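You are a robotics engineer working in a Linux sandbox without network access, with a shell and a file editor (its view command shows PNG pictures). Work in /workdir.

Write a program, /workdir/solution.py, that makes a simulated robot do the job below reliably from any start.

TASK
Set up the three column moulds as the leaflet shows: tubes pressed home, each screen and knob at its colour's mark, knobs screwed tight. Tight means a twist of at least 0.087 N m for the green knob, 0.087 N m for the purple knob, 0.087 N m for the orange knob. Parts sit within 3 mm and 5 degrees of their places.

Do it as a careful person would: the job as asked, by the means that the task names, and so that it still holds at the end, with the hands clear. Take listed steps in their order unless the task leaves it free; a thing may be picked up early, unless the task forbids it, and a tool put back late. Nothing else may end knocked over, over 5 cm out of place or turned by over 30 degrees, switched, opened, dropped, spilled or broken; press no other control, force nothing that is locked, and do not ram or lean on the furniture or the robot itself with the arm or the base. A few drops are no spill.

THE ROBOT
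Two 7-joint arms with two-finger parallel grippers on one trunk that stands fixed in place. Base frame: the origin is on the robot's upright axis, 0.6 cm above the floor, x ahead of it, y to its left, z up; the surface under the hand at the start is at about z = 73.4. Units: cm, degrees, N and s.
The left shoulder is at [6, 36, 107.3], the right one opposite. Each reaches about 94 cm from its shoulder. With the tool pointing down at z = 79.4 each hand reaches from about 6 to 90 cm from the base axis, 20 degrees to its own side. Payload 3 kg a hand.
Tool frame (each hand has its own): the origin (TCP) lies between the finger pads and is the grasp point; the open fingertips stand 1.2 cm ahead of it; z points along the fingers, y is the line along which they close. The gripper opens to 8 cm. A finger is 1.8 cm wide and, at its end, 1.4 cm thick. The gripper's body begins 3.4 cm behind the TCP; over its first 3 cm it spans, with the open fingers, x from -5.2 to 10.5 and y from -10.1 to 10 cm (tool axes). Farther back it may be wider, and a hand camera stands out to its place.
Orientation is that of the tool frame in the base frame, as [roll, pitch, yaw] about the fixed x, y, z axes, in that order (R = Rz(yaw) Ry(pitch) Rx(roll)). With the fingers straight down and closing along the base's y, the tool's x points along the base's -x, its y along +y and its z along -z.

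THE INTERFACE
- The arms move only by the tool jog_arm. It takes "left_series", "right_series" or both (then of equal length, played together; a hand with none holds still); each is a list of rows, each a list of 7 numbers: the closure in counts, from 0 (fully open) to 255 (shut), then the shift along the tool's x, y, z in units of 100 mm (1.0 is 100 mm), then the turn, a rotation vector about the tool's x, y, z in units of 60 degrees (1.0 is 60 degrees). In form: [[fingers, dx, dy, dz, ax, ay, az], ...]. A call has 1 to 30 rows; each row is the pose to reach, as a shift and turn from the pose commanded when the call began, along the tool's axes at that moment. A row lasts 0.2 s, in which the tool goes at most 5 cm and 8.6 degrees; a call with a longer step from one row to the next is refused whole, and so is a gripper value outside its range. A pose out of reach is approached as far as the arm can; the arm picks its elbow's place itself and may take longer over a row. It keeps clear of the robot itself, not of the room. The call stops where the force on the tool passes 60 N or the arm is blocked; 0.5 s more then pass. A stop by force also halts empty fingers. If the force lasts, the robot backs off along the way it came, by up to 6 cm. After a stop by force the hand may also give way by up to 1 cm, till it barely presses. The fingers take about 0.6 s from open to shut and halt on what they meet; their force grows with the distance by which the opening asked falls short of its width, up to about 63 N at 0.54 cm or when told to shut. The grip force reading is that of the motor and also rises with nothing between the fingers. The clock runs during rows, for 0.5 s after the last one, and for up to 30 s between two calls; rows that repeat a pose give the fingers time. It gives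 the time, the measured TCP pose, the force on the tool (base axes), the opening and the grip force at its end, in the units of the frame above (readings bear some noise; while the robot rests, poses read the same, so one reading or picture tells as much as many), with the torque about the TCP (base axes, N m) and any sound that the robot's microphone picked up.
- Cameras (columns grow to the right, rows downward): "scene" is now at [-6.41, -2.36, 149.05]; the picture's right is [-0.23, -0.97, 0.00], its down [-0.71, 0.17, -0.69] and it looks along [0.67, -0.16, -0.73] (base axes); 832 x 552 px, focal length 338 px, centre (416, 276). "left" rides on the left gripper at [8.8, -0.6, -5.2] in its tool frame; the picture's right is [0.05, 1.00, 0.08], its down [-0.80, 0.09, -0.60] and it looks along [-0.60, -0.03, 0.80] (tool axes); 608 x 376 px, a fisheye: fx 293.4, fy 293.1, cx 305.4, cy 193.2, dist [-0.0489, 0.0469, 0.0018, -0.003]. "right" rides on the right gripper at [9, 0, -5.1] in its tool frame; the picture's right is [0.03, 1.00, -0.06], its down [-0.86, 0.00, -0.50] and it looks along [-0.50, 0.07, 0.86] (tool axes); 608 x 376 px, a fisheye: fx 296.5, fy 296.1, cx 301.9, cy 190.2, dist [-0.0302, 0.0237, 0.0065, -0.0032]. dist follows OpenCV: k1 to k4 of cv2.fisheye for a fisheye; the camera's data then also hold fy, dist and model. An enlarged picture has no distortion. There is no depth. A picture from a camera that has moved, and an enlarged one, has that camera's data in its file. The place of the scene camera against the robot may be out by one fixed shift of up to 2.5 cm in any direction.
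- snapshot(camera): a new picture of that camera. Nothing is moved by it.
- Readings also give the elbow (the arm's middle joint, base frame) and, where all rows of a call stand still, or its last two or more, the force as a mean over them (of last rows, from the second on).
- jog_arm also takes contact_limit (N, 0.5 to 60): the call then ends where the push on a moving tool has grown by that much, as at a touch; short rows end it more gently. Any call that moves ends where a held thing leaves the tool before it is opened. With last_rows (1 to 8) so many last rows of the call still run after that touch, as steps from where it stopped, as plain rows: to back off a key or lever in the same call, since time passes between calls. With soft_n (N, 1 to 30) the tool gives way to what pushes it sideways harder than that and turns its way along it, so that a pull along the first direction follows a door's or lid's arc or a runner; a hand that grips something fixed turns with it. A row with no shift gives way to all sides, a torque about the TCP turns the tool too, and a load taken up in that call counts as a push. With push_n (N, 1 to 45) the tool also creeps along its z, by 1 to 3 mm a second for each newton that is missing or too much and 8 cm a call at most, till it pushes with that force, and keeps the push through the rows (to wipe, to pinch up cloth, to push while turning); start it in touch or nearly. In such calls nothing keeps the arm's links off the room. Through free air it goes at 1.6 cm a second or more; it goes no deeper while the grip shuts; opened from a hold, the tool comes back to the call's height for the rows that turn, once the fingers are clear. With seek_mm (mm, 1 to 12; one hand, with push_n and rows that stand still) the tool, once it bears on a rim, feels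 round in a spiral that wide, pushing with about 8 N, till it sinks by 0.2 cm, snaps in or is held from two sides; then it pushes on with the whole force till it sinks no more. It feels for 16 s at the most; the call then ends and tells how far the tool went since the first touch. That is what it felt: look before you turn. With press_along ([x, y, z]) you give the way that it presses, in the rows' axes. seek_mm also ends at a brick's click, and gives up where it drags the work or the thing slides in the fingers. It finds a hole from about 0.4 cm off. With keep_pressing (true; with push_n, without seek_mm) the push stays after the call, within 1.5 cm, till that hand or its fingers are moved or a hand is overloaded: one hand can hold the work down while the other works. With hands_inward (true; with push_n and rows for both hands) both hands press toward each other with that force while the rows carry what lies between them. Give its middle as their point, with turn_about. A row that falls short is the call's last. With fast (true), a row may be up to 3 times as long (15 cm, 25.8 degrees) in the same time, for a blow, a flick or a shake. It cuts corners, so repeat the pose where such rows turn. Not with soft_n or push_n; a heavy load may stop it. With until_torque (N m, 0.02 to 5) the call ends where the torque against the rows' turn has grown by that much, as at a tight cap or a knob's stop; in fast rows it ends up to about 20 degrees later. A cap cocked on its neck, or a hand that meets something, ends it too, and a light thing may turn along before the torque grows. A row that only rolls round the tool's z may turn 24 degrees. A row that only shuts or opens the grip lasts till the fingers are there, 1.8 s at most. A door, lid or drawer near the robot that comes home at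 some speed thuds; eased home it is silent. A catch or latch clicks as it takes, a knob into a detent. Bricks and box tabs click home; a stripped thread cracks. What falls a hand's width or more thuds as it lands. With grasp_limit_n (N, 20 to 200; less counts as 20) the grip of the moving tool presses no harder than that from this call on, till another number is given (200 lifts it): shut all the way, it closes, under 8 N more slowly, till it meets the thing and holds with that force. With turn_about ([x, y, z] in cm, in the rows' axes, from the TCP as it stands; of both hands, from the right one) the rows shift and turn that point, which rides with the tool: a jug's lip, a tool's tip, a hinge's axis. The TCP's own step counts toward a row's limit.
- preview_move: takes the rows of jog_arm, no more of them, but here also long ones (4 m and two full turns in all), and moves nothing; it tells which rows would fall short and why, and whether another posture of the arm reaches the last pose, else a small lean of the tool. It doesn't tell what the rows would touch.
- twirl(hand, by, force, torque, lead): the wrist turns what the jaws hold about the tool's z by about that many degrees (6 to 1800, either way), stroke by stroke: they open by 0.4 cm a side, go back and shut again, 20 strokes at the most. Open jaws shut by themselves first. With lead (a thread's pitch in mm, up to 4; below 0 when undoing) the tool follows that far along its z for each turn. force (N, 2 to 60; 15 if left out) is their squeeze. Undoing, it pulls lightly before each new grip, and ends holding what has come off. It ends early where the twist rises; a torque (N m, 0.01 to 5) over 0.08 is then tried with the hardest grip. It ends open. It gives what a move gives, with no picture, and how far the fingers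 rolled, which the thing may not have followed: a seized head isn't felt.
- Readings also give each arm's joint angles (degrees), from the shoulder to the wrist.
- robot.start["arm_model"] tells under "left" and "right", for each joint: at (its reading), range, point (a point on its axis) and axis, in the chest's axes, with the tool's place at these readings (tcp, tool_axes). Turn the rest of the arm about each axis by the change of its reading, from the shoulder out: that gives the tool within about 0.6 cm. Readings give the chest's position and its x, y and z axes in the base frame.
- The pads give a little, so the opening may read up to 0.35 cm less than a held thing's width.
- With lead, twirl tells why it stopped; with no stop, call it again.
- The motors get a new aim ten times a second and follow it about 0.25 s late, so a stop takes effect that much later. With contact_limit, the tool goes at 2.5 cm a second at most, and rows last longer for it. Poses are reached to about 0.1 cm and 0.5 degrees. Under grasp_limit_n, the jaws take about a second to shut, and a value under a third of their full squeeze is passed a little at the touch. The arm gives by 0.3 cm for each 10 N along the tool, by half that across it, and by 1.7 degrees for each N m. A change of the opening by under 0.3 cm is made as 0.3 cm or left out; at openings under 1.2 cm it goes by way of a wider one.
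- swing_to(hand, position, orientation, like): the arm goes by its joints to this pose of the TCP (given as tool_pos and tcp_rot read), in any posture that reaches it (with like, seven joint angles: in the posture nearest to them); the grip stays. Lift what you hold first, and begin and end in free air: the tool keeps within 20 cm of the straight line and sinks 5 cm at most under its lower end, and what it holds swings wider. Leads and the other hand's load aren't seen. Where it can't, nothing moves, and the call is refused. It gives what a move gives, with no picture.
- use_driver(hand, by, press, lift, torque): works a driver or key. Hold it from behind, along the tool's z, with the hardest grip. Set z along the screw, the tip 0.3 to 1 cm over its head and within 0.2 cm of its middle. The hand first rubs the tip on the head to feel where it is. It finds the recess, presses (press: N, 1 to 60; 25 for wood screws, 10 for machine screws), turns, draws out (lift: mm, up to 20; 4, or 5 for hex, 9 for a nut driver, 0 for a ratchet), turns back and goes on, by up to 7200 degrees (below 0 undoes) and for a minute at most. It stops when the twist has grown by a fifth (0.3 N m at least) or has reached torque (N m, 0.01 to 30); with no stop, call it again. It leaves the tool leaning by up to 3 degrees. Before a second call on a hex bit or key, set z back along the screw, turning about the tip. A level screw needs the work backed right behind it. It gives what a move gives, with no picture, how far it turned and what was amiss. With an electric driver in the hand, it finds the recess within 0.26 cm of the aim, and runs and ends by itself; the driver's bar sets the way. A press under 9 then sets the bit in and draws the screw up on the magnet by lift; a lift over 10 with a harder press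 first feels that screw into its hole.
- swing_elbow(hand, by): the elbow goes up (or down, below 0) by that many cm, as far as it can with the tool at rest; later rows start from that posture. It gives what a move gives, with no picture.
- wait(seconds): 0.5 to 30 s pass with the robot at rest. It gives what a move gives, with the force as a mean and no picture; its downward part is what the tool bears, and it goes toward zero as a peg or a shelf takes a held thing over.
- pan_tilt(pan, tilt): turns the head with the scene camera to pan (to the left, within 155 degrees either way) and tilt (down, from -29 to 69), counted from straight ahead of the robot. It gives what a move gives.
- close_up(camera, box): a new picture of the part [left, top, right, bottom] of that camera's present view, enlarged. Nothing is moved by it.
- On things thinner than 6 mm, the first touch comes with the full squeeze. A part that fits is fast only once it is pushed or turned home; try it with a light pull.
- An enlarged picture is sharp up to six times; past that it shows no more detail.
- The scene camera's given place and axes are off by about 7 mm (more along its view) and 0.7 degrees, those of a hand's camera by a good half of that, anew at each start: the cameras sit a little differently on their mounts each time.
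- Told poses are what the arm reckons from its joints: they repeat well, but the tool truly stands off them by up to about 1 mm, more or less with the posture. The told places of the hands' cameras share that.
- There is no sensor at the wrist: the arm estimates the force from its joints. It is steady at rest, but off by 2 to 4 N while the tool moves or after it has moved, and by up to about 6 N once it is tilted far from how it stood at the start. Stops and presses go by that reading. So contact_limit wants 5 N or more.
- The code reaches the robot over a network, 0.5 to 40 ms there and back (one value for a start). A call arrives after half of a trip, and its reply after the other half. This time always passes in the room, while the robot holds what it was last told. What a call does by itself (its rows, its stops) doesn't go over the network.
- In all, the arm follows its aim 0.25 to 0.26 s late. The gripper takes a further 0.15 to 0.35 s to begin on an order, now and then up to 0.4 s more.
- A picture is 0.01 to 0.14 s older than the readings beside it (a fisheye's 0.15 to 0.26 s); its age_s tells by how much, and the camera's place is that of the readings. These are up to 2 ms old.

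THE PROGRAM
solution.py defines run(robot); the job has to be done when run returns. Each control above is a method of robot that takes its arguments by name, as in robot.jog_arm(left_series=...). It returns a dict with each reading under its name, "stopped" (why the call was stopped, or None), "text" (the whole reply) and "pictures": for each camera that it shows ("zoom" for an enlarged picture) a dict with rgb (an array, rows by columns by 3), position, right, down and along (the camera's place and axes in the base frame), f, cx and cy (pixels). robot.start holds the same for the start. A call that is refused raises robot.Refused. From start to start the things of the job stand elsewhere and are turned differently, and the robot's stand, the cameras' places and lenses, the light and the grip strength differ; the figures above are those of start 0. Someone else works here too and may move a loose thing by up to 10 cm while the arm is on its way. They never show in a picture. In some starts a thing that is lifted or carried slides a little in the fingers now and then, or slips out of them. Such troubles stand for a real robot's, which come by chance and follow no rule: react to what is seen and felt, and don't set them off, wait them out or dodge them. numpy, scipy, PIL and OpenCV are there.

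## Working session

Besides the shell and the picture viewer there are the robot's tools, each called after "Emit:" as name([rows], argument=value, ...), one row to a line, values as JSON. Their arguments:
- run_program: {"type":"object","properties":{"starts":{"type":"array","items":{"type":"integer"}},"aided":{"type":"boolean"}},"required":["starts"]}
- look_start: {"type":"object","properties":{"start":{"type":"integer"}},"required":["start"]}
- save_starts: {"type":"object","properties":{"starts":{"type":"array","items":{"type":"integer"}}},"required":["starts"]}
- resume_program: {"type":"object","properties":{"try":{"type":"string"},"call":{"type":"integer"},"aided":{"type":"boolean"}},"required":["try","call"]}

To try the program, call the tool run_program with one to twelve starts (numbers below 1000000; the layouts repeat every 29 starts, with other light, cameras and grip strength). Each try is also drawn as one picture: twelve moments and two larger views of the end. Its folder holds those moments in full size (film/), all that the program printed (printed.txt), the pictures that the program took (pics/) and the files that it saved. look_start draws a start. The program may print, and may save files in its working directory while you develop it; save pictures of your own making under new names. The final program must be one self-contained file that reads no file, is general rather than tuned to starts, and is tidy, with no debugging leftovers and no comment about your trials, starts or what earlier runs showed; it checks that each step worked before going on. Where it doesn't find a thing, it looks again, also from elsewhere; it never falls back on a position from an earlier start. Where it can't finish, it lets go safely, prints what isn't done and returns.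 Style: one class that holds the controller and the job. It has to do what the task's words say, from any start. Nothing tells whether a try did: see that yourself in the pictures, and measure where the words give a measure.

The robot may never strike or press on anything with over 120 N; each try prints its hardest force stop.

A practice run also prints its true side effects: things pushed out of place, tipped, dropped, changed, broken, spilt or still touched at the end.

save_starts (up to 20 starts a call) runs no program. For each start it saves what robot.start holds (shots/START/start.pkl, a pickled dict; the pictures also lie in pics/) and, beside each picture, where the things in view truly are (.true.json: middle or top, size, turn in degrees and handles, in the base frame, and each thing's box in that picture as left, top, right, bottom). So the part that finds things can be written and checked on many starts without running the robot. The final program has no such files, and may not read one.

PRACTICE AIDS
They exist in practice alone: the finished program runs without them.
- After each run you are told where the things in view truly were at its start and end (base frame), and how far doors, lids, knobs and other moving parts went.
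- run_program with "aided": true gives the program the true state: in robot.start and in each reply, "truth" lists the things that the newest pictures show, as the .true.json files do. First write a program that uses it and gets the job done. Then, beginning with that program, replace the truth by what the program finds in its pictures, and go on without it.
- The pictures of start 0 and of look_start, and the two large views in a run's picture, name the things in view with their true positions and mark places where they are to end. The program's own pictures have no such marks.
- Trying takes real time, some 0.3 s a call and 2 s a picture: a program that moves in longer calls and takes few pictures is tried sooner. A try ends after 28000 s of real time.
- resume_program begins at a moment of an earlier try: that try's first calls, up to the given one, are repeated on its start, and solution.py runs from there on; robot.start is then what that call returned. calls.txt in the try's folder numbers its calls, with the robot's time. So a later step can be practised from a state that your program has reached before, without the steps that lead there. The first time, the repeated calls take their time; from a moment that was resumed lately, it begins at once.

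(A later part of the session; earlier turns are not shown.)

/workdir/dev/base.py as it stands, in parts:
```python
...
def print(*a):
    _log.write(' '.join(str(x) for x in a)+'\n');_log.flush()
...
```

```bash
cd /workdir; ls -la . src dev tools runs; cat src/a_head.py
```

```text
.:
total 48
drwxr-xr-x  9 agent agent 4096 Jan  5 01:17 .
drwxr-xr-x 22 root  root  4096 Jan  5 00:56 ..
drwxr-xr-x  2 agent agent 4096 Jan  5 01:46 dev
drwxr-xr-x  2 agent agent 4096 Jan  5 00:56 pics
drwxr-xr-x 24 agent agent 4096 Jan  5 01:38 runs
drwxr-xr-x 22 agent agent 4096 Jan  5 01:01 shots
-rw-r--r--  1 agent agent 5465 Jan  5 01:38 solution.py
drwxr-xr-x  2 agent agent 4096 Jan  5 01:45 src
drwxr-xr-x  3 agent agent 4096 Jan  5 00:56 start0
drwxr-xr-x  2 agent agent 4096 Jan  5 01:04 tools

dev:
total 88
drwxr-xr-x 2 agent agent 4096 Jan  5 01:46 .
drwxr-xr-x 9 agent agent 4096 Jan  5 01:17 ..
-rw-r--r-- 1 agent agent 4271 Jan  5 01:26 base.py
-rw-r--r-- 1 agent agent  780 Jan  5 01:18 basestat.py
-rw-r--r-- 1 agent agent 4958 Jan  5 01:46 calib.pkl
-rw-r--r-- 1 agent agent 1011 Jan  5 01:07 e1.py
-rw-r--r-- 1 agent agent 1608 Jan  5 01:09 e2.py
-rw-r--r-- 1 agent agent 1016 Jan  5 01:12 e3.py
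-rw-r--r-- 1 agent agent 1454 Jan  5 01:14 e4.py
-rw-r--r-- 1 agent agent 1828 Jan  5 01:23 e5.py
-rw-r--r-- 1 agent agent 1574 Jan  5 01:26 e6.py
-rw-r--r-- 1 agent agent 1184 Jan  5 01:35 e7.py
-rw-r--r-- 1 agent agent 1194 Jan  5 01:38 e8.py
-rw-r--r-- 1 agent agent 1578 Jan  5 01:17 geo.py
-rw-r--r-- 1 agent agent 3434 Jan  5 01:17 geo2.py
-rw-r--r-- 1 agent agent 5213 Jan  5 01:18 geo3.py
-rw-r--r-- 1 agent agent 2028 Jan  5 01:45 tv.py
-rw-r--r-- 1 agent agent 6265 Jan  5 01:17 v0.py

runs:
total 96
drwxr-xr-x 24 agent agent 4096 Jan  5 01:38 .
drwxr-xr-x  9 agent agent 4096 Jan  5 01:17 ..
drwxr-xr-x  4 agent agent 4096 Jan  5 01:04 002_start1
drwxr-xr-x  4 agent agent 4096 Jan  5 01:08 003_start1
drwxr-xr-x  4 agent agent 4096 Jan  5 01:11 004_start0
drwxr-xr-x  4 agent agent 4096 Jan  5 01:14 005_start0
drwxr-xr-x  4 agent agent 4096 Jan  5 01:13 005_start1
drwxr-xr-x  4 agent agent 4096 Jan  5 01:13 005_start12
drwxr-xr-x  4 agent agent 4096 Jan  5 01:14 005_start18
drwxr-xr-x  4 agent agent 4096 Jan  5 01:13 005_start2
drwxr-xr-x  4 agent agent 4096 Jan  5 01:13 005_start3
drwxr-xr-x  4 agent agent 4096 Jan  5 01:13 005_start4
drwxr-xr-x  4 agent agent 4096 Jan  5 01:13 005_start5
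drwxr-xr-x  4 agent agent 4096 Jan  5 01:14 005_start6
drwxr-xr-x  4 agent agent 4096 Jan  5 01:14 005_start7
drwxr-xr-x  4 agent agent 4096 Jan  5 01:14 005_start8
drwxr-xr-x  4 agent agent 4096 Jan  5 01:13 005_start9
drwxr-xr-x  4 agent agent 4096 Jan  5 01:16 006_start0
drwxr-xr-x  4 agent agent 4096 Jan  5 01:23 007_start0
drwxr-xr-x  4 agent agent 4096 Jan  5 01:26 008_start0
drwxr-xr-x  4 agent agent 4096 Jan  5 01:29 009_start0
drwxr-xr-x  4 agent agent 4096 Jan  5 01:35 010_start0
drwxr-xr-x  4 agent agent 4096 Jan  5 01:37 011_start0
drwxr-xr-x  4 agent agent 4096 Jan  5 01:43 012_start0

src:
total 24
drwxr-xr-x 2 agent agent  4096 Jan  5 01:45 .
drwxr-xr-x 9 agent agent  4096 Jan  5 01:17 ..
-rw-r--r-- 1 agent agent  4096 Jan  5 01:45 a_head.py
-rw-r--r-- 1 agent agent 11791 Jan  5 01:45 b_vision.py

tools:
total 16
drwxr-xr-x 2 agent agent 4096 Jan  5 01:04 .
drwxr-xr-x 9 agent agent 4096 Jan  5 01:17 ..
-rw-r--r-- 1 agent agent  467 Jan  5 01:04 mont.py
-rw-r--r-- 1 agent agent 1543 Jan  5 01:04 stats.py
"""Sets up the three column moulds: cups, tubes, screens, guides and knobs, in the leaflet's order.

Lengths are in cm, angles in degrees, forces in N. A pose is a 4 x 4 matrix. Every part is round:
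its own frame has the origin in the middle of its underside and z along its axis.
"""
import itertools
from types import SimpleNamespace as Record

import cv2
import numpy as np
from scipy.optimize import least_squares
from scipy.spatial.transform import Rotation

# The kit at its nominal size; the actual size is measured on the base plate.
# rims: circular edges (radius, z); walls: cylinders seen in outline (radius, z from, z to);
# solids: what blocks the view (inner radius, outer radius, z from, z to); paint: where its colour shows.
SHAPES = {
    "ring": dict(radius=3.6, height=2.5, paint=(3.4, 2.5), walls=[],
                 rims=[(3.6, 2.5), (3.16, 2.5), (3.6, 1.6), (2.96, 1.6)],
                 solids=[(2.96, 3.6, 1.6, 2.3), (3.16, 3.6, 2.2, 2.5)]),
    "cup": dict(radius=2.91, height=2.6, paint=(1.6, 1.3), walls=[(2.91, 0.15, 2.6)],
                rims=[(2.91, 2.6), (2.54, 2.42), (2.91, 0.13)],
                solids=[(2.54, 2.91, 0.13, 2.42), (2.73, 2.91, 2.3, 2.6), (-1, 2.91, 0.13, 0.5)]),
    "tube": dict(radius=2.5, height=11.5, paint=(1.5, 6.0), walls=[(2.5, 0.2, 11.3)],
                 rims=[(2.48, 11.45), (2.3, 11.5), (2.47, 0.05)], solids=[]),
    "screen": dict(radius=2.14, height=16.5, paint=(0.25, 1.2), walls=[(0.3, 2.5, 16.3), (0.55, 0.6, 1.9)],
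                   rims=[(2.14, 0.5), (1.89, 0.5), (2.14, 0.0)],
                   solids=[(1.89, 2.14, 0, 0.5), (-1, 0.55, 0, 2.0), (-1, 0.3, 0, 16.4)]),
    "guide": dict(radius=2.91, height=2.0, paint=(2.55, 1.25), walls=[(2.91, 0, 1.3), (0.9, 1.3, 2.0)],
                  rims=[(2.91, 1.3), (2.15, 1.3), (2.91, 0.0), (0.9, 2.0), (0.36, 2.0)],
                  solids=[(2.15, 2.91, 0.9, 1.3), (2.56, 2.91, 0, 1.0), (0.36, 0.9, 0.9, 2.0)]),
    "knob": dict(radius=1.37, height=2.5, paint=(0.6, 1.8), walls=[(1.37, 1.2, 2.2), (0.8, 0, 1.2)],
                 rims=[(1.37, 2.2), (1.07, 2.5), (1.37, 1.2), (0.8, 0.0)],
                 solids=[(-1, 1.37, 1.2, 2.2), (-1, 1.07, 2.1, 2.5), (-1, 0.8, 0, 1.3)]),
}
STEPS = ("cup", "tube", "screen", "guide", "knob")
SEAT_SPACING = 10.0
PLATE = Record(front=-6.6, back=4.6, side=15.2, top=1.6, label=-5.1)
HUES = {"green": (-0.1, 0.75, -0.65), "purple": (0.15, -0.77, 0.62), "orange": (0.68, 0.05, -0.73)}
TABLE_HEIGHT = 73.9
UP = np.array([0.0, 0.0, 1.0])


def frame(position=(0, 0, 0), turn=(0, 0, 0)):
    """The pose, or stack of poses, with this position and rotation vector."""
    position, turn = np.broadcast_arrays(np.asarray(position, float), np.radians(turn))
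    pose = np.tile(np.eye(4), position.shape[:-1] + (1, 1))
    pose[..., :3, :3] = Rotation.from_rotvec(turn.reshape(-1, 3).copy()).as_matrix().reshape(turn.shape + (3,))
    pose[..., :3, 3] = position
    return pose


def apply(pose, points):
    return np.asarray(points) @ np.swapaxes(pose[..., :3, :3], -1, -2) + (
        pose[:3, 3] if pose.ndim == 2 else pose[:, None, :3, 3])


def raised(pose, height):
    return frame(np.multiply.outer(height, UP)) @ pose


def unit(vectors):
    return vectors / (np.linalg.norm(vectors, axis=-1, keepdims=True) + 1e-12)


def angle_between(a, b):
    return np.degrees(np.arccos(np.clip((unit(a) * unit(b)).sum(-1), -1, 1)))


def turn_onto(a, b):
    """The shortest rotation vector that takes direction a to direction b."""
    return unit(np.cross(a, b)) * angle_between(a, b)


def grid(*axes):
    return np.stack(np.meshgrid(*axes, indexing="ij"), -1).reshape(-1, len(axes)).astype(float)


def span(half, step):
    return step * np.arange(-round(half / step), round(half / step) + 1)


def circle(radius, height, count=12, start=0.0):
    angle = start + np.linspace(0, 2 * np.pi, count, endpoint=False)
    return np.c_[radius * np.cos(angle), radius * np.sin(angle), np.full(count, height)]


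def scaled_shape(kind, size):
    return Record(**{name: np.asarray(value, float) * size for name, value in SHAPES[kind].items()})
```

```bash
cd /workdir; cat src/b_vision.py; cat dev/tv.py; cat dev/base.py
```

```text
def told_pose(picture):
    pose = frame(picture["position"])
    pose[:3, :3] = Rotation.from_matrix(np.array([picture[k] for k in ("right", "down", "along")]).T).as_matrix()
    return pose


def make_view(picture, correction, shrink=1.0):
    """An enlarged picture with its corrected camera pose and its colour gradients."""
    rgb = np.asarray(picture["rgb"], np.float32)
    tone = cv2.GaussianBlur(np.log(rgb + 25), (0, 0), shrink)
    gx, gy = (cv2.Sobel(tone, cv2.CV_32F, *order, scale=shrink / 8) for order in ((1, 0), (0, 1)))
    grain = max(float(np.percentile(np.sqrt((gx ** 2 + gy ** 2).sum(2)), 30)), 0.0015)
    told = told_pose(picture)
    return Record(told=told, pose=told @ correction, f=picture["f"], rgb=rgb, gx=gx, gy=gy, grain=grain,
                  centre=np.array([picture["cx"], picture["cy"]]) - 0.5, fields={}, blockers=[])


def project(view, points, camera=None):
    camera = view.pose if camera is None else camera
    local = (points - camera[:3, 3]) @ camera[:3, :3]
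    return view.centre + view.f * local[..., :2] / np.maximum(local[..., 2:], 0.1)


def in_picture(view, pixels):
    return ((pixels > 3) & (pixels < np.array(view.rgb.shape[1::-1]) - 4)).all(-1)


def sample(image, pixels):
    flat = pixels.reshape(-1, 2)
    padded = np.zeros((-(-len(flat) // 1024) * 1024, 2), np.float32)
    padded[:len(flat)] = np.clip(flat, -9, 9999)
    values = cv2.remap(image, padded.reshape(-1, 1024, 2), None, cv2.INTER_LINEAR)
    return values.reshape(len(padded), -1)[:len(flat)].reshape(*pixels.shape[:-1], -1)


def tone_at(view, points):
    """The typical log colour at these points."""
    return np.log(np.median(sample(view.rgb, project(view, points)), axis=0) + 8)


def hue_match(tone, colour):
    """1 for a strong colour of just that hue, about 0 for a grey."""
    tint = tone - tone.mean()
    return tint @ HUES[colour] / max(np.linalg.norm(tint), 0.3)


def hidden(points, eye, solids):
    """Which points the solids of a round thing hide from the eye, all in that thing's frame."""
    ray = unit(eye - points)
    rise = np.where(abs(ray[:, 2]) < 1e-6, 1e-6, ray[:, 2])
    nearest = -(points[:, :2] * ray[:, :2]).sum(1) / ((ray[:, :2] ** 2).sum(1) + 1e-12)
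    result = np.zeros(len(points), bool)
    for inner, outer, low, high in solids:
        a, b = (low + 0.02 - points[:, 2]) / rise, (high - 0.02 - points[:, 2]) / rise
        enter, leave = np.maximum(np.minimum(a, b), 0), np.maximum(a, b)
        first, last, least = (np.linalg.norm(points[:, :2] + t[:, None] * ray[:, :2], axis=1)
                              for t in (enter, leave, np.clip(nearest, enter, leave)))
        result |= (leave > enter) & (least < outer - 0.02) & (np.maximum(first, last) > inner + 0.02)
    return result


def outline(shape, eye, step):
    """Points on the edges of a shape that an eye in its frame can see, and the edges' directions there."""
    points, tangents = [], []
    facing, distance = np.arctan2(eye[1], eye[0]), np.hypot(eye[0], eye[1])
    for radius, height in shape.rims:
        points.append(circle(radius, height, max(6, int(2 * np.pi * radius / step)), facing))
        tangents.append(np.cross(UP, points[-1]) / radius)
    for (radius, low, high), side in itertools.product(shape.walls, (-1, 1)):
        if distance > 1.05 * radius:
            angle = facing + side * np.arccos(radius / distance)
            heights = np.linspace(low, high, int((high - low) / step) + 3)[1:-1]
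            points.append(grid([radius * np.cos(angle)], [radius * np.sin(angle)], heights))
            tangents.append(np.tile(UP, (len(heights), 1)))
    points, tangents = np.vstack(points), np.vstack(tangents)
    seen = ~hidden(points, eye, shape.solids)
    return points[seen], tangents[seen]


def visible_outline(view, camera, shape, pose, step):
    """The outline without what lies outside the picture or behind the view's blockers."""
    points, tangents = outline(shape, apply(np.linalg.inv(pose), camera[:3, 3]), step)
    seen = in_picture(view, project(view, apply(pose, points), camera))
    for blocker, solids in view.blockers:
        inverse = np.linalg.inv(blocker)
        seen &= ~hidden(apply(inverse @ pose, points), apply(inverse, camera[:3, 3]), solids)
    return points[seen], tangents[seen], seen.mean()


def pixels_and_normals(view, points, tangents, camera=None):
    pixels = project(view, points, camera)
    along = unit(project(view, points + 0.02 * tangents, camera) - pixels)
    return pixels, along[..., ::-1] * (-1, 1)


def edge_field(view, blur):
    """At each pixel, the doubled direction of the edge nearby, as long as that edge is distinct."""
    blur = max(0.6, round(blur * 2) / 2)
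    if blur not in view.fields:
        xx, yy, xy = (cv2.GaussianBlur((a * b).sum(2), (0, 0), blur)
                      for a, b in ((view.gx, view.gx), (view.gy, view.gy), (view.gx, view.gy)))
        view.fields[blur] = np.dstack([xx - yy, 2 * xy]) / (xx + yy + (2.5 * view.grain) ** 2)[..., None]
    return view.fields[blur]


def match(view, shape, poses, step):
    """How well the picture's edges agree with the shape at each of many poses, which lie a step apart."""
    local = (np.linalg.inv(view.pose) @ poses).astype(np.float32)
    eyes = -np.einsum("nji,nj->ni", local[:, :3, :3], local[:, :3, 3])
    eye = np.array([np.median(np.hypot(eyes[:, 0], eyes[:, 1])), 0, np.median(eyes[:, 2])])
    points, tangents = (a.T.astype(np.float32) for a in outline(shape, eye, shape.radius / 4))
    facing = frame(turn=np.outer(np.degrees(np.arctan2(eyes[:, 1], eyes[:, 0])), UP))
    local = local @ facing.astype(np.float32)
    field = edge_field(view, 0.35 * step * view.f / np.linalg.norm(eye))
    scores = []
    for some in np.array_split(local, len(local) // 1000 + 1):
        turn = some[:, :3, :3].reshape(-1, 3)
        at = (turn @ points).reshape(len(some), 3, -1) + some[:, :3, 3:]
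        along = (turn @ tangents).reshape(at.shape)
        flat = at[:, :2] / np.maximum(at[:, 2:], 0.1)
        dx, dy = (along[:, k] - flat[:, k] * along[:, 2] for k in (0, 1))
        seen = sample(field, np.swapaxes(flat, 1, 2) * view.f + view.centre.astype(np.float32))
        agreement = (seen[..., 0] * (dy * dy - dx * dx) - seen[..., 1] * 2 * dx * dy) / (dx * dx + dy * dy + 1e-9)
        scores.append(agreement.mean(1))
    return np.concatenate(scores)


def peaks(scores, poses, count, apart):
    """The best-scoring poses that lie apart from each other."""
    scores, best = scores.copy(), []
    while len(best) < count and scores.max() > 0.15:
        best.append(poses[scores.argmax()])
        scores[np.linalg.norm(poses[:, :3, 3] - best[-1][:3, 3], axis=1) < apart] = 0
    return best


def edges_near(view, pixels, normals, width):
    """Offsets along each normal at which the picture has an edge of that direction, and their strengths."""
    offsets = span(width + 1, 0.5)
    at = pixels[:, None] + offsets[:, None] * normals[:, None]
    gx, gy = sample(view.gx, at), sample(view.gy, at)
    nx, ny = normals[:, 0, None, None], normals[:, 1, None, None]
    strength = np.linalg.norm(gx * nx + gy * ny, axis=2) / view.grain
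    skew = np.linalg.norm(gx * ny - gy * nx, axis=2)[:, 2:-2] / view.grain
    before, here, after = strength[:, :-4], strength[:, 2:-2], strength[:, 4:]
    is_edge = (here >= strength[:, 1:-3]) & (here > strength[:, 3:-1]) & (here > 2.5) & (here > 2 * skew)
    fine = np.clip(0.5 * (before - after) / np.minimum(before - 2 * here + after, -1e-9), -0.5, 0.5)
    return np.where(is_edge, offsets[2:-2] + fine, 1e4), np.clip(here, 1, 30)


def fit(sightings, spread, widths=(0.25, 0.15, 0.1, 0.06)):
    """Adjusts values, expected within `spread` of zero, till outlines lie on the pictures' edges.

    sightings(values) lists (view, camera pose, shape, pose). Gives the values and, for each sighting,
    the share of its visible outline that lies on an edge and the share that is visible.
    """
    values, prior = np.zeros(len(spread)), np.diag(1 / np.square(spread))
    for width in widths:
        nudged = [sightings(values + 1e-4 * row) for row in np.eye(len(values))]
        terms, visible = {}, []
        for k, (view, camera, shape, pose) in enumerate(sightings(values)):
            points, tangents, share = visible_outline(view, camera, shape, pose, shape.radius / 16)
            visible.append(share)
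            if len(points) < 8:
                continue
            pixels, normals = pixels_and_normals(view, apply(pose, points), tangents @ pose[:3, :3].T, camera)
            cm = np.maximum((apply(pose, points) - camera[:3, 3]) @ camera[:3, 2], 3)[:, None] / view.f
            offsets, strengths = edges_near(view, pixels, normals, max(2.0, width / np.median(cm)))
            slopes = np.stack([((project(view, apply(other[k][3], points), other[k][1]) - pixels) * normals).sum(1)
                               for other in nudged], 1) / 1e-4
            terms[k] = (slopes * cm, offsets * cm, 2 * np.log(strengths), np.maximum(width / 2.5, 0.8 * cm))
        change, support = np.zeros(len(values)), np.zeros(len(visible))
        for _ in range(6):
            normal, pull = prior.copy(), -prior @ (values + change)
            for k, (slopes, offsets, merit, scale) in terms.items():
                misses = offsets - (slopes @ change)[:, None]
                miss = np.take_along_axis(misses, ((misses / scale) ** 2 - merit).argmin(1)[:, None], 1)
                weighted = slopes / (1 + (miss / scale) ** 2) ** 2 / 0.06 ** 2
                normal += weighted.T @ slopes
                pull += weighted.T @ miss[:, 0]
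                support[k] = np.mean(abs(miss) < 1.5 * scale)
            change += np.linalg.solve(normal, pull)
        values += change
    return values, support, np.array(visible)


def fit_pose(view, shape, pose, spread, pivot=None):
    """Refines a pose by shifts and turns along the axes of a pivot frame (by default, the base axes)."""
    pivot = frame(pose[:3, 3]) if pivot is None else pivot
    relative = np.linalg.inv(pivot) @ pose

    def moved(values):
        return pivot @ frame(values[:3], values[3:]) @ relative

    values, support, visible = fit(lambda v: [(view, view.pose, shape, moved(v))], np.maximum(spread, 1e-3))
    return Record(pose=moved(values), support=support[0], visible=visible[0])


def ring_poses(x, y, z, heading, size):
    """The three seats of a base plate, from left to right, scaled to the kit's size."""
    plate = frame((x, y, z), heading * UP) @ np.diag([size, size, size, 1])
    return plate @ frame(grid([0], [SEAT_SPACING, 0, -SEAT_SPACING], [0]))


def find_plate(view, middle, half, size):
    """Position and heading of the row of three rings as this view shows it, or None."""
    ring = scaled_shape("ring", size)
    poses = frame(middle + grid(span(half[0], 0.25), span(half[1], 0.25), [0]))
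    spots = [pose[:3, 3] for pose in peaks(match(view, ring, poses, 0.3), poses, 14, 3.0)]
    eye, best = view.pose[:3, 3], (0.55, None)
    for left, right in itertools.permutations(spots, 2):
        looks = np.linalg.norm(left - right) / (2 * SEAT_SPACING * size)
        centre = (left + right) / 2
        if left[1] > right[1] and abs(looks - 1) < 0.15 and min(np.linalg.norm(spots - centre, axis=1)) < 1:
            guess = np.r_[eye + (centre - eye) / looks, np.degrees(np.arctan2(right[0] - left[0], left[1] - right[1]))]
            values, support, _ = fit(lambda v: [(view, view.pose, scaled_shape("ring", 1), pose)
                                                for pose in ring_poses(*(guess + v), size)],
                                     (2, 2, 2, 3), (0.4, 0.25, 0.15, 0.1))
            if support.mean() > best[0]:
                best = (support.mean(), guess + values)
    return best[1]


import pickle,time,sys
exec(open('/workdir/src/a_head.py').read()+open('/workdir/src/b_vision.py').read())
np.set_printoptions(precision=2,suppress=True,linewidth=170)
def calibrate(seen,guess):
    cams=sorted({c for c,_,_ in seen})
    spread=np.r_[3,3,3,5,0.1,np.concatenate([[1.6,1.6,2.2,.7,.7,.7] if c=='scene' else [.5,.5,1,.4,.4,.4] for c in cams])]
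    def unpack(v): return ring_poses(*(guess+v[:5])),{c:frame(v[5+6*k:8+6*k],v[8+6*k:11+6*k]) for k,c in enumerate(cams)}
    top=[[0,0,2.3]]
    def misses(v):
        rings,fix=unpack(v)
        return np.concatenate([v/spread]+[((project(w,apply(rings,top),w.told@fix[c])-project(w,apply(r,top)))/w.f*np.linalg.norm(w.pose[:3,3]-guess[:3])/0.04).ravel() for c,w,r in seen])
    v0=least_squares(misses,np.zeros(len(spread))).x
    def sight(v):
        rings,fix=unpack(v0+v);return [(w,w.told@fix[c],scaled_shape('ring',1),r) for c,w,_ in seen for r in rings]
    v,sup,_=fit(sight,spread,(0.2,0.15,0.12))
    return guess+(v0+v)[:5],unpack(v0+v)[1],sup,(v0+v)[5:],guess+v0[:5]
if __name__=='__main__':
  out={}
  for s in (0,1,2,3,4,5,6,7,8,9,12,18):
    t0=time.time()
    d=pickle.load(open(f'/workdir/runs/005_start{s}/survey.pkl','rb'));tr=d['start']['truth']
    sc=[t for t in tr if 'screen' in t['name']][0];z0=sc['foot_top_z'][0];S=sc['size'][2]/16.5
    p=None
    for k in (5,6):
        v=make_view(d['tiles'][k][2],np.eye(4));p=find_plate(v,np.array([78,-15,73.9]),(15,28),1.0)
        if p is not None: break
    seen=[('scene',v,ring_poses(*p,1))];eye=v.pose[:3,3];size=(eye[2]-73.9)/(eye[2]-p[2]);guess=np.r_[eye+(p[:3]-eye)*size,p[3],size]
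    for T,pic in d['hand']:
        w=make_view(pic,np.eye(4));q=find_plate(w,guess[:3],(8,18),size)
        if q is not None: seen.append(('right',w,ring_poses(*q,size)))
    P,fix,sup,vv,P0=calibrate(seen,guess)
    print(s,len(seen),P,'dz %.2f (%.2f) ds %.4f'%(P[2]-z0,P0[2]-z0,P[4]-S),'sup %.2f'%sup.mean(),vv,'%.1fs'%(time.time()-t0));out[s]=(P,fix)
  pickle.dump(out,open('/workdir/dev/calib.pkl','wb'))
import time, pickle
import numpy as np, cv2
from scipy.spatial.transform import Rotation as Rot
np.set_printoptions(precision=3,suppress=True,linewidth=150)
def pose(p,yaw=0.,tilt=0.,flip=False):
    """yaw: heading of the lean (deg); tilt: fingers lean that way; flip: camera on the far side"""
    R=Rot.from_euler('z',yaw,degrees=True)*Rot.from_euler('y',180-tilt,degrees=True)
    if flip: R=R*Rot.from_euler('z',180,degrees=True)
    T=np.eye(4);T[:3,:3]=R.as_matrix();T[:3,3]=p;return T
class Dev:
    def __init__(s,robot):
        s.r=robot;s.st=dict(robot.start);s.grip={'left':0,'right':0};s.t0=time.time()
    def upd(s,r):
        s.st.update(r);return r
    def T(s,h):
        T=np.eye(4);T[:3,:3]=Rot.from_euler('xyz',s.st[h+'_tcp_rot'],degrees=True).as_matrix();T[:3,3]=s.st[h+'_tool_pos'];return T
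    def show(s,h,tag=''):
        st=s.st
        extra=[l for l in st['text'].split('\n') if not l.startswith(('left_','right_','chest','head','t:'))]
        print(f"[{st['t']:.1f}|{time.time()-s.t0:.0f}] {tag}",st[h+'_tool_pos'],st[h+'_tcp_rot'],'F',st[h+'_ft_force'],'M',st[h+'_wrist_torque'],'gap',st[h+'_finger_gap'],st[h+'_grip_force'],'q',st[h+'_joint angles'],st['stopped'],extra)
    def jog(s,h,rows,**kw):
        return s.upd(s.r.jog_arm(**{h+'_series':[[float(x) for x in r] for r in rows]},**kw))
    def rows(s,h,G,step=4.,astep=8.):
        D=np.linalg.inv(s.T(h))@G
        rv=np.degrees(Rot.from_matrix(D[:3,:3]).as_rotvec());d=D[:3,3]
        n=int(max(1,np.ceil(np.linalg.norm(d)/step),np.ceil(np.linalg.norm(rv)/astep)))
        return [[s.grip[h],*(d*k/n/10),*(rv*k/n/60)] for k in range(1,n+1)]
    def move(s,h,G,step=4.,astep=8.,**kw):
        while True:
            rows=s.rows(h,G,step,astep)
            r=s.jog(h,rows[:30],**kw)
            if len(rows)<=30 or r['stopped']: return r
    def shift(s,h,d,**kw):
        G=s.T(h);G[:3,3]+=d;return s.move(h,G,**kw)
    def fingers(s,h,gap,n=1,**kw):
        s.grip[h]=int(round(np.clip(255*(1-gap/8),0,255)))
        return s.jog(h,[[s.grip[h],0,0,0,0,0,0]]*n,**kw)
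    def swing(s,h,G,like=None):
        kw={} if like is None else {'like':[float(x) for x in like]}
        return s.upd(s.r.swing_to(hand=h,position=[float(x) for x in G[:3,3]],orientation=[float(x) for x in Rot.from_matrix(G[:3,:3]).as_euler('xyz',degrees=True)],**kw))
    def snap(s,c): return s.r.snapshot(camera=c)['pictures'][c]
    def zoom(s,c,box): return s.r.close_up(camera=c,box=[int(round(b)) for b in box])['pictures']['zoom']
_log=open('log.txt','w')
def print(*a):
    _log.write(' '.join(str(x) for x in a)+'\n');_log.flush()
def camT(p):
    T=np.eye(4);T[:3,:3]=np.array([p['right'],p['down'],p['along']]).T;T[:3,3]=p['position'];return T
def proj(p,X,T=None):
    T=camT(p) if T is None else T
    c=(np.atleast_2d(X)-T[:3,3])@T[:3,:3]
    if p.get('model')=='fisheye':
        r=np.hypot(c[:,0],c[:,1]);th=np.arctan2(r,c[:,2]);k=p['dist']
        td=th*(1+k[0]*th**2+k[1]*th**4+k[2]*th**6+k[3]*th**8)
        return np.c_[p['cx']+p['f']*c[:,0]*td/r,p['cy']+p['fy']*c[:,1]*td/r]
    return np.c_[p['cx']+p['f']*c[:,0]/c[:,2],p['cy']+p['f']*c[:,1]/c[:,2]]
def handzoom(d,h,X,rad):
    if not hasattr(d,'hp'):
        d.hp={k:d.snap(k) for k in ('left','right')};d.mount={k:np.linalg.inv(d.T(k))@camT(d.hp[k]) for k in d.hp}
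    p=d.hp[h]
    if not hasattr(d,'mount'):
        d0=Dev(d.r);d.mount={k:np.linalg.inv(d0.T(k))@camT(d.r.start['pictures'][k]) for k in ('left','right')}
    T=d.T(h)@d.mount[h];u=proj(p,np.array(X,float),T)[0];w=p['f']*np.arctan(rad/np.linalg.norm(T[:3,3]-X))
    return d.zoom(h,[max(0,u[0]-w),max(0,u[1]-w),min(608,u[0]+w),min(376,u[1]+w)])
import warnings
warnings.filterwarnings('ignore')
def _show(s,h,tag=''):
    st=s.st
    extra=[l[:230] for l in st['text'].split('\n') if not l.startswith(('left_','right_','chest','head','t:','right joints','left joints'))]
    print(f"[{st['t']:.1f}] {tag}",st[h+'_tool_pos'],st[h+'_tcp_rot'],'F',st[h+'_ft_force'],'M',st[h+'_wrist_torque'],'gap',st[h+'_finger_gap'],st[h+'_grip_force'],extra or '')
Dev.show=_show
def goto(d,h,G,**kw):
    rows=d.rows(h,G,**kw)
    if len(rows)>27: d.move(h,G);rows=d.rows(h,G)
    d.jog(h,rows+rows[-1:]*2)
    if np.linalg.norm(d.T(h)[:3,3]-G[:3,3])>0.03: d.jog(h,d.rows(h,G)*2)
```

View /workdir/start0/pics/000_scene.png

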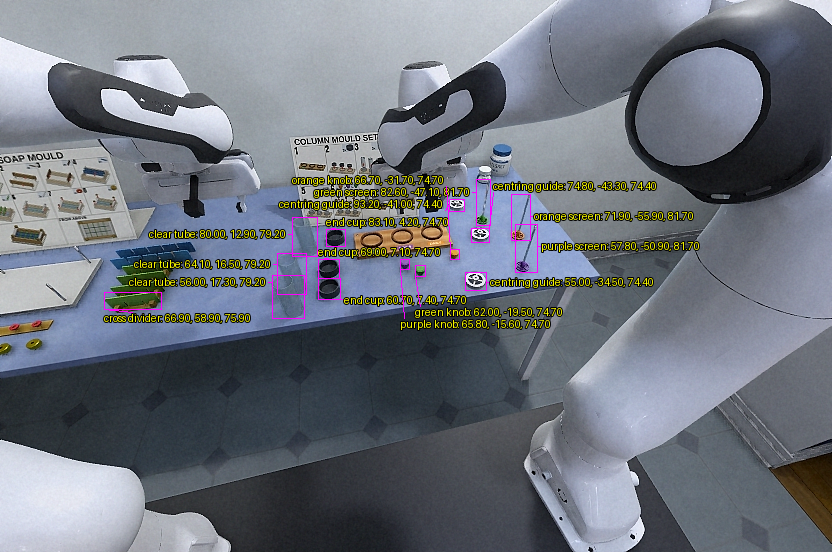

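```bash
cd /workdir; cat tools/stats.py tools/mont.py; ls shots/0 shots/0/pics runs/009_start0 runs/009_start0/pics runs/005_start0 runs/005_start0/pics; python3 -c "
import json
d=json.load(open('shots/0/pics/000_scene.true.json'))
print(json.dumps(d)[:6000])
"; cat dev/e3.py dev/e6.py
```

```text
import json,pickle,numpy as np
import cv2
def truth(s):
    out=[]
    for c in ('scene','right','left'):
        for t in json.load(open(f'/workdir/shots/{s}/pics/000_{c}.true.json'))['things']:
            if not any(o['name']==t['name'] and o['centre']==t['centre'] for o in out): out.append(t)
    return out
if __name__=='__main__':
    W=np.full((4*300,5*400,3),255,np.uint8)
    for s in range(20):
        T=truth(s); d=pickle.load(open(f'shots/{s}/start.pkl','rb'))
        sz={}
        for t in T: sz.setdefault(t['name'].split()[-1],[]).append(tuple(t['size'][1:]))
        print(s,len(T),'z',T[0]['foot_top_z'][0],{k:(len(v),set(v)) for k,v in sz.items() if k!='divider'},max(t['tilt'] for t in T))
        ox,oy=(s%5)*400,(s//5)*300
        P=lambda x,y:(int(ox+160-y*3.3),int(oy+300-(x-35)*3.6))
        cv2.rectangle(W,(ox,oy),(ox+399,oy+299),(0,0,0),1);cv2.putText(W,str(s),(ox+5,oy+20),0,0.6,(0,0,0))
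        for t in T:
            n=t['name']
            if 'divider' in n: continue
            col=(0,160,0) if 'green' in n else (200,0,160) if 'purple' in n else (0,140,255) if 'orange' in n else (0,0,0) if 'cup' in n else (255,180,0) if 'tube' in n else (150,150,150) if 'guide' in n else (0,0,255)
            cv2.circle(W,P(*t['centre'][:2]),int(t['size'][0]/2*3.4),col,2 if 'screen' in n else -1)
        for sy in (36,-36):
            sub=W[oy:oy+300,ox:ox+400]
            c=P(6,sy)
            cv2.ellipse(sub,(c[0]-ox,c[1]-oy),(int(80*3.3),int(80*3.6)),0,0,360,(200,200,200),1)
    cv2.imwrite('/tmp/lay.png',W)
import sys
from PIL import Image
# usage: mont.py out cols scale files...
out=sys.argv[1]; cols=int(sys.argv[2]); sc=float(sys.argv[3]); fs=sys.argv[4:]
ims=[Image.open(f).convert('RGB') for f in fs]
ims=[i.resize((int(i.width*sc),int(i.height*sc)),Image.LANCZOS) for i in ims]
w=max(i.width for i in ims); h=max(i.height for i in ims)
W=Image.new('RGB',(w*cols,h*((len(ims)+cols-1)//cols)))
for k,i in enumerate(ims): W.paste(i,((k%cols)*w,(k//cols)*h))
W.save(out)
runs/005_start0:
calls.txt
film
film.png
log.txt
pics
printed.txt
solution.py
survey.pkl

runs/005_start0/pics:
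000_left.json
000_left.png
000_right.json
000_right.png
000_scene.json
000_scene.png
007_scene.json
007_scene.png
008_zoom.json
008_zoom.png
009_zoom.json
009_zoom.png
010_zoom.json
010_zoom.png
011_zoom.json
011_zoom.png
012_zoom.json
012_zoom.png
013_zoom.json
013_zoom.png
014_zoom.json
014_zoom.png
015_zoom.json
015_zoom.png
019_zoom.json
019_zoom.png
022_zoom.json
022_zoom.png
026_zoom.json
026_zoom.png
030_zoom.json
030_zoom.png

runs/009_start0:
calls.txt
film
film.png
log.txt
pics
printed.txt
solution.py

runs/009_start0/pics:
048_left.json
048_left.png
049_right.json
049_right.png
050_zoom.json
050_zoom.png
069_zoom.json
069_zoom.png
085_zoom.json
085_zoom.png
090_zoom.json
090_zoom.png
105_zoom.json
105_zoom.png
108_zoom.json
108_zoom.png
110_zoom.json
110_zoom.png
112_zoom.json
112_zoom.png
126_zoom.json
126_zoom.png
128_zoom.json
128_zoom.png

shots/0:
pics
start.pkl

shots/0/pics:
000_left.json
000_left.png
000_left.true.json
000_right.json
000_right.png
000_right.true.json
000_scene.json
000_scene.png
000_scene.true.json
{"time_s": 0.0, "things": [{"name": "end cup", "centre": [60.7, 7.4, 74.7], "size": [5.8, 5.8, 2.6], "yaw": -93.0, "tilt": 0, "foot_top_z": [73.4, 76.0], "box": [318, 278, 340, 299]}, {"name": "green screen", "centre": [82.6, -47.1, 81.7], "size": [4.3, 4.3, 16.6], "yaw": -81.0, "tilt": 0, "foot_top_z": [73.4, 90.0], "box": [476, 179, 490, 225]}, {"name": "centring guide", "centre": [55.0, -34.5, 74.4], "size": [5.8, 5.8, 2.0], "yaw": -122.0, "tilt": 0, "foot_top_z": [73.4, 75.4], "box": [465, 272, 486, 290]}, {"name": "end cup", "centre": [69.0, 7.1, 74.7], "size": [5.8, 5.8, 2.6], "yaw": -121.0, "tilt": 0, "foot_top_z": [73.4, 76.0], "box": [318, 259, 339, 278]}, {"name": "purple screen", "centre": [57.8, -50.9, 81.7], "size": [4.3, 4.3, 16.6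], "yaw": -63.0, "tilt": 0, "foot_top_z": [73.4, 90.0], "box": [515, 224, 537, 272]}, {"name": "centring guide", "centre": [74.8, -43.3, 74.4], "size": [5.8, 5.8, 2.0], "yaw": -104.0, "tilt": 0, "foot_top_z": [73.4, 75.4], "box": [471, 228, 489, 242]}, {"name": "end cup", "centre": [83.1, 4.2, 74.7], "size": [5.8, 5.8, 2.6], "yaw": -95.0, "tilt": 0, "foot_top_z": [73.4, 76.0], "box": [326, 229, 345, 246]}, {"name": "orange screen", "centre": [71.9, -55.9, 81.7], "size": [4.3, 4.3, 16.6], "yaw": -124.0, "tilt": 0, "foot_top_z": [73.4, 90.0], "box": [511, 194, 530, 240]}, {"name": "centring guide", "centre": [93.2, -41.0, 74.4], "size": [5.8, 5.8, 2.0], "yaw": -120.0, "tilt": 0, "foot_top_z": [73.4, 75.4], "box": [449, 199, 464, 211]}, {"name": "clear tube", "centre": [56.0, 17.3, 79.2], "size": [5.0, 5.0, 11.6], "yaw": -91.0, "tilt": 0, "foot_top_z": [73.4, 85.0], "box": [272, 275, 304, 318]}, {"name": "green knob", "centre": [62.0, -19.5, 74.7], "size": [2.8, 2.8, 2.5], "yaw": -64.0, "tilt": 0, "foot_top_z": [73.4, 75.9], "box": [415, 265, 425, 276]}, {"name": "clear tube", "centre": [64.1, 16.5, 79.2], "size": [5.0, 5.0, 11.6], "yaw": -109.0, "tilt": 0, "foot_top_z": [73.4, 85.0], "box": [277, 253, 306, 294]}, {"name": "purple knob", "centre": [65.8, -15.6, 74.7], "size": [2.8, 2.8, 2.5], "yaw": -111.0, "tilt": 0, "foot_top_z": [73.4, 75.9], "box": [400, 259, 409, 269]}, {"name": "clear tube", "centre": [80.0, 12.9, 79.2], "size": [5.0, 5.0, 11.6], "yaw": -91.0, "tilt": 0, "foot_top_z": [73.4, 85.0], "box": [292, 217, 317, 256]}, {"name": "orange knob", "centre": [66.7, -31.7, 74.7], "size": [2.8, 2.8, 2.5], "yaw": -75.0, "tilt": 0, "foot_top_z": [73.4, 75.9], "box": [450, 249, 459, 259]}, {"name": "cross divider", "centre": [66.9, 58.9, 75.9], "size": [12.0, 0.3, 4.1],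 "yaw": -91.0, "tilt": 0, "foot_top_z": [73.9, 78.0], "box": [104, 292, 161, 309]}]}
import itertools,warnings
warnings.filterwarnings('ignore')
def run(robot):
    d=Dev(robot);h='right';out={'start':{k:v for k,v in robot.start.items() if k!='pictures'},'tiles':[],'hand':[]}
    d.shift('left',[0,0,6]);d.shift('right',[0,0,6])
    d.move('left',pose([38,62,112],yaw=35));d.move('right',pose([28,-72,112],yaw=-55));d.show(h);d.show('left')
    d.upd(robot.pan_tilt(pan=-12,tilt=42));sp=d.snap('scene');out['scene']=sp
    for x in (60,88):
        for y in (20,-5,-30,-55):
            X=np.array(list(itertools.product((x-17,x+17),(y-15.5,y+15.5),(73,86))))
            u=proj(sp,X);out['tiles'].append((x,y,d.zoom('scene',[*u.min(0),*u.max(0)])))
    B=np.array([80,-16,75.])
    for G in (pose([68,-16,102]),pose([70,-26,102],yaw=70),pose([70,-10,102],yaw=-65),pose([70,-16,104],yaw=15,tilt=30,flip=True)):
        d.move(h,G);d.upd(robot.wait(seconds=0.5));d.show(h);out['hand'].append((d.T(h),handzoom(d,h,B,26)))
    out['truth']=d.st.get('truth')
    pickle.dump(out,open('survey.pkl','wb'))
def run(robot):
    d=Dev(robot);h='right';z0=73.4;S=np.array([78.285,-17.349])
    def pick(xy,gz,yaw,gap,lift,g=40):
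        d.fingers(h,gap,n=2);d.move(h,pose([*xy,100],yaw));goto(d,h,pose([*xy,z0+gz+3],yaw),step=3);goto(d,h,pose([*xy,z0+gz],yaw),step=1)
        d.fingers(h,0,grasp_limit_n=g);d.show(h,'shut');d.move(h,pose([*xy,lift],yaw),step=2);d.show(h,'lift');d.move(h,pose([*S,lift]),step=2);d.show(h,'carry')
    def look(z,r=5): handzoom(d,h,np.array([*S,z0+z]),r)
    pick((62.2,10.3),10,70,7.5,102,g=40)
    goto(d,h,pose([*S,z0+10+4.8]));d.show(h,'over');look(4)
    d.shift(h,[0,0,-3.5],step=0.2,contact_limit=6);d.show(h,'tube')
    d.fingers(h,0,n=3,grasp_limit_n=200)
    for k in range(12):
        d.shift(h,[0,0,-0.3],step=0.15);d.show(h,'push')
        if d.st['right_ft_force'][2]>42: break
    d.jog(h,[[255,0,0,-0.1,0,0,0]]);d.show(h,'relax')
    d.fingers(h,7,n=2);d.move(h,pose([*S,98]));look(6,9)
    pick((57.835,-50.924),14.3,0,4,106)
    goto(d,h,pose([*S,z0+14.3+14.2]));d.show(h,'over');look(14)
    d.shift(h,[0,0,-13],step=0.5,contact_limit=6);d.show(h,'screen');d.fingers(h,3,n=2);d.move(h,pose([*S,98]));look(6,9)
    pick((55.066,-34.517),1.85,0,7.5,98)
    goto(d,h,pose([*S,z0+1.85+18.6]));d.show(h,'over');look(18)
    d.shift(h,[0,0,-6.3],step=0.2,contact_limit=6);d.show(h,'guide');look(15);d.fingers(h,7,n=2);look(15);d.move(h,pose([*S,98]));look(15)
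    pick((65.8,-15.6),2.2,-45,5,98)
    goto(d,h,pose([*S,z0+2.2+19.2]));d.show(h,'over');look(19,3)
    d.shift(h,[0,0,-2],step=0.1,contact_limit=5);d.show(h,'knob');look(19,3)
```

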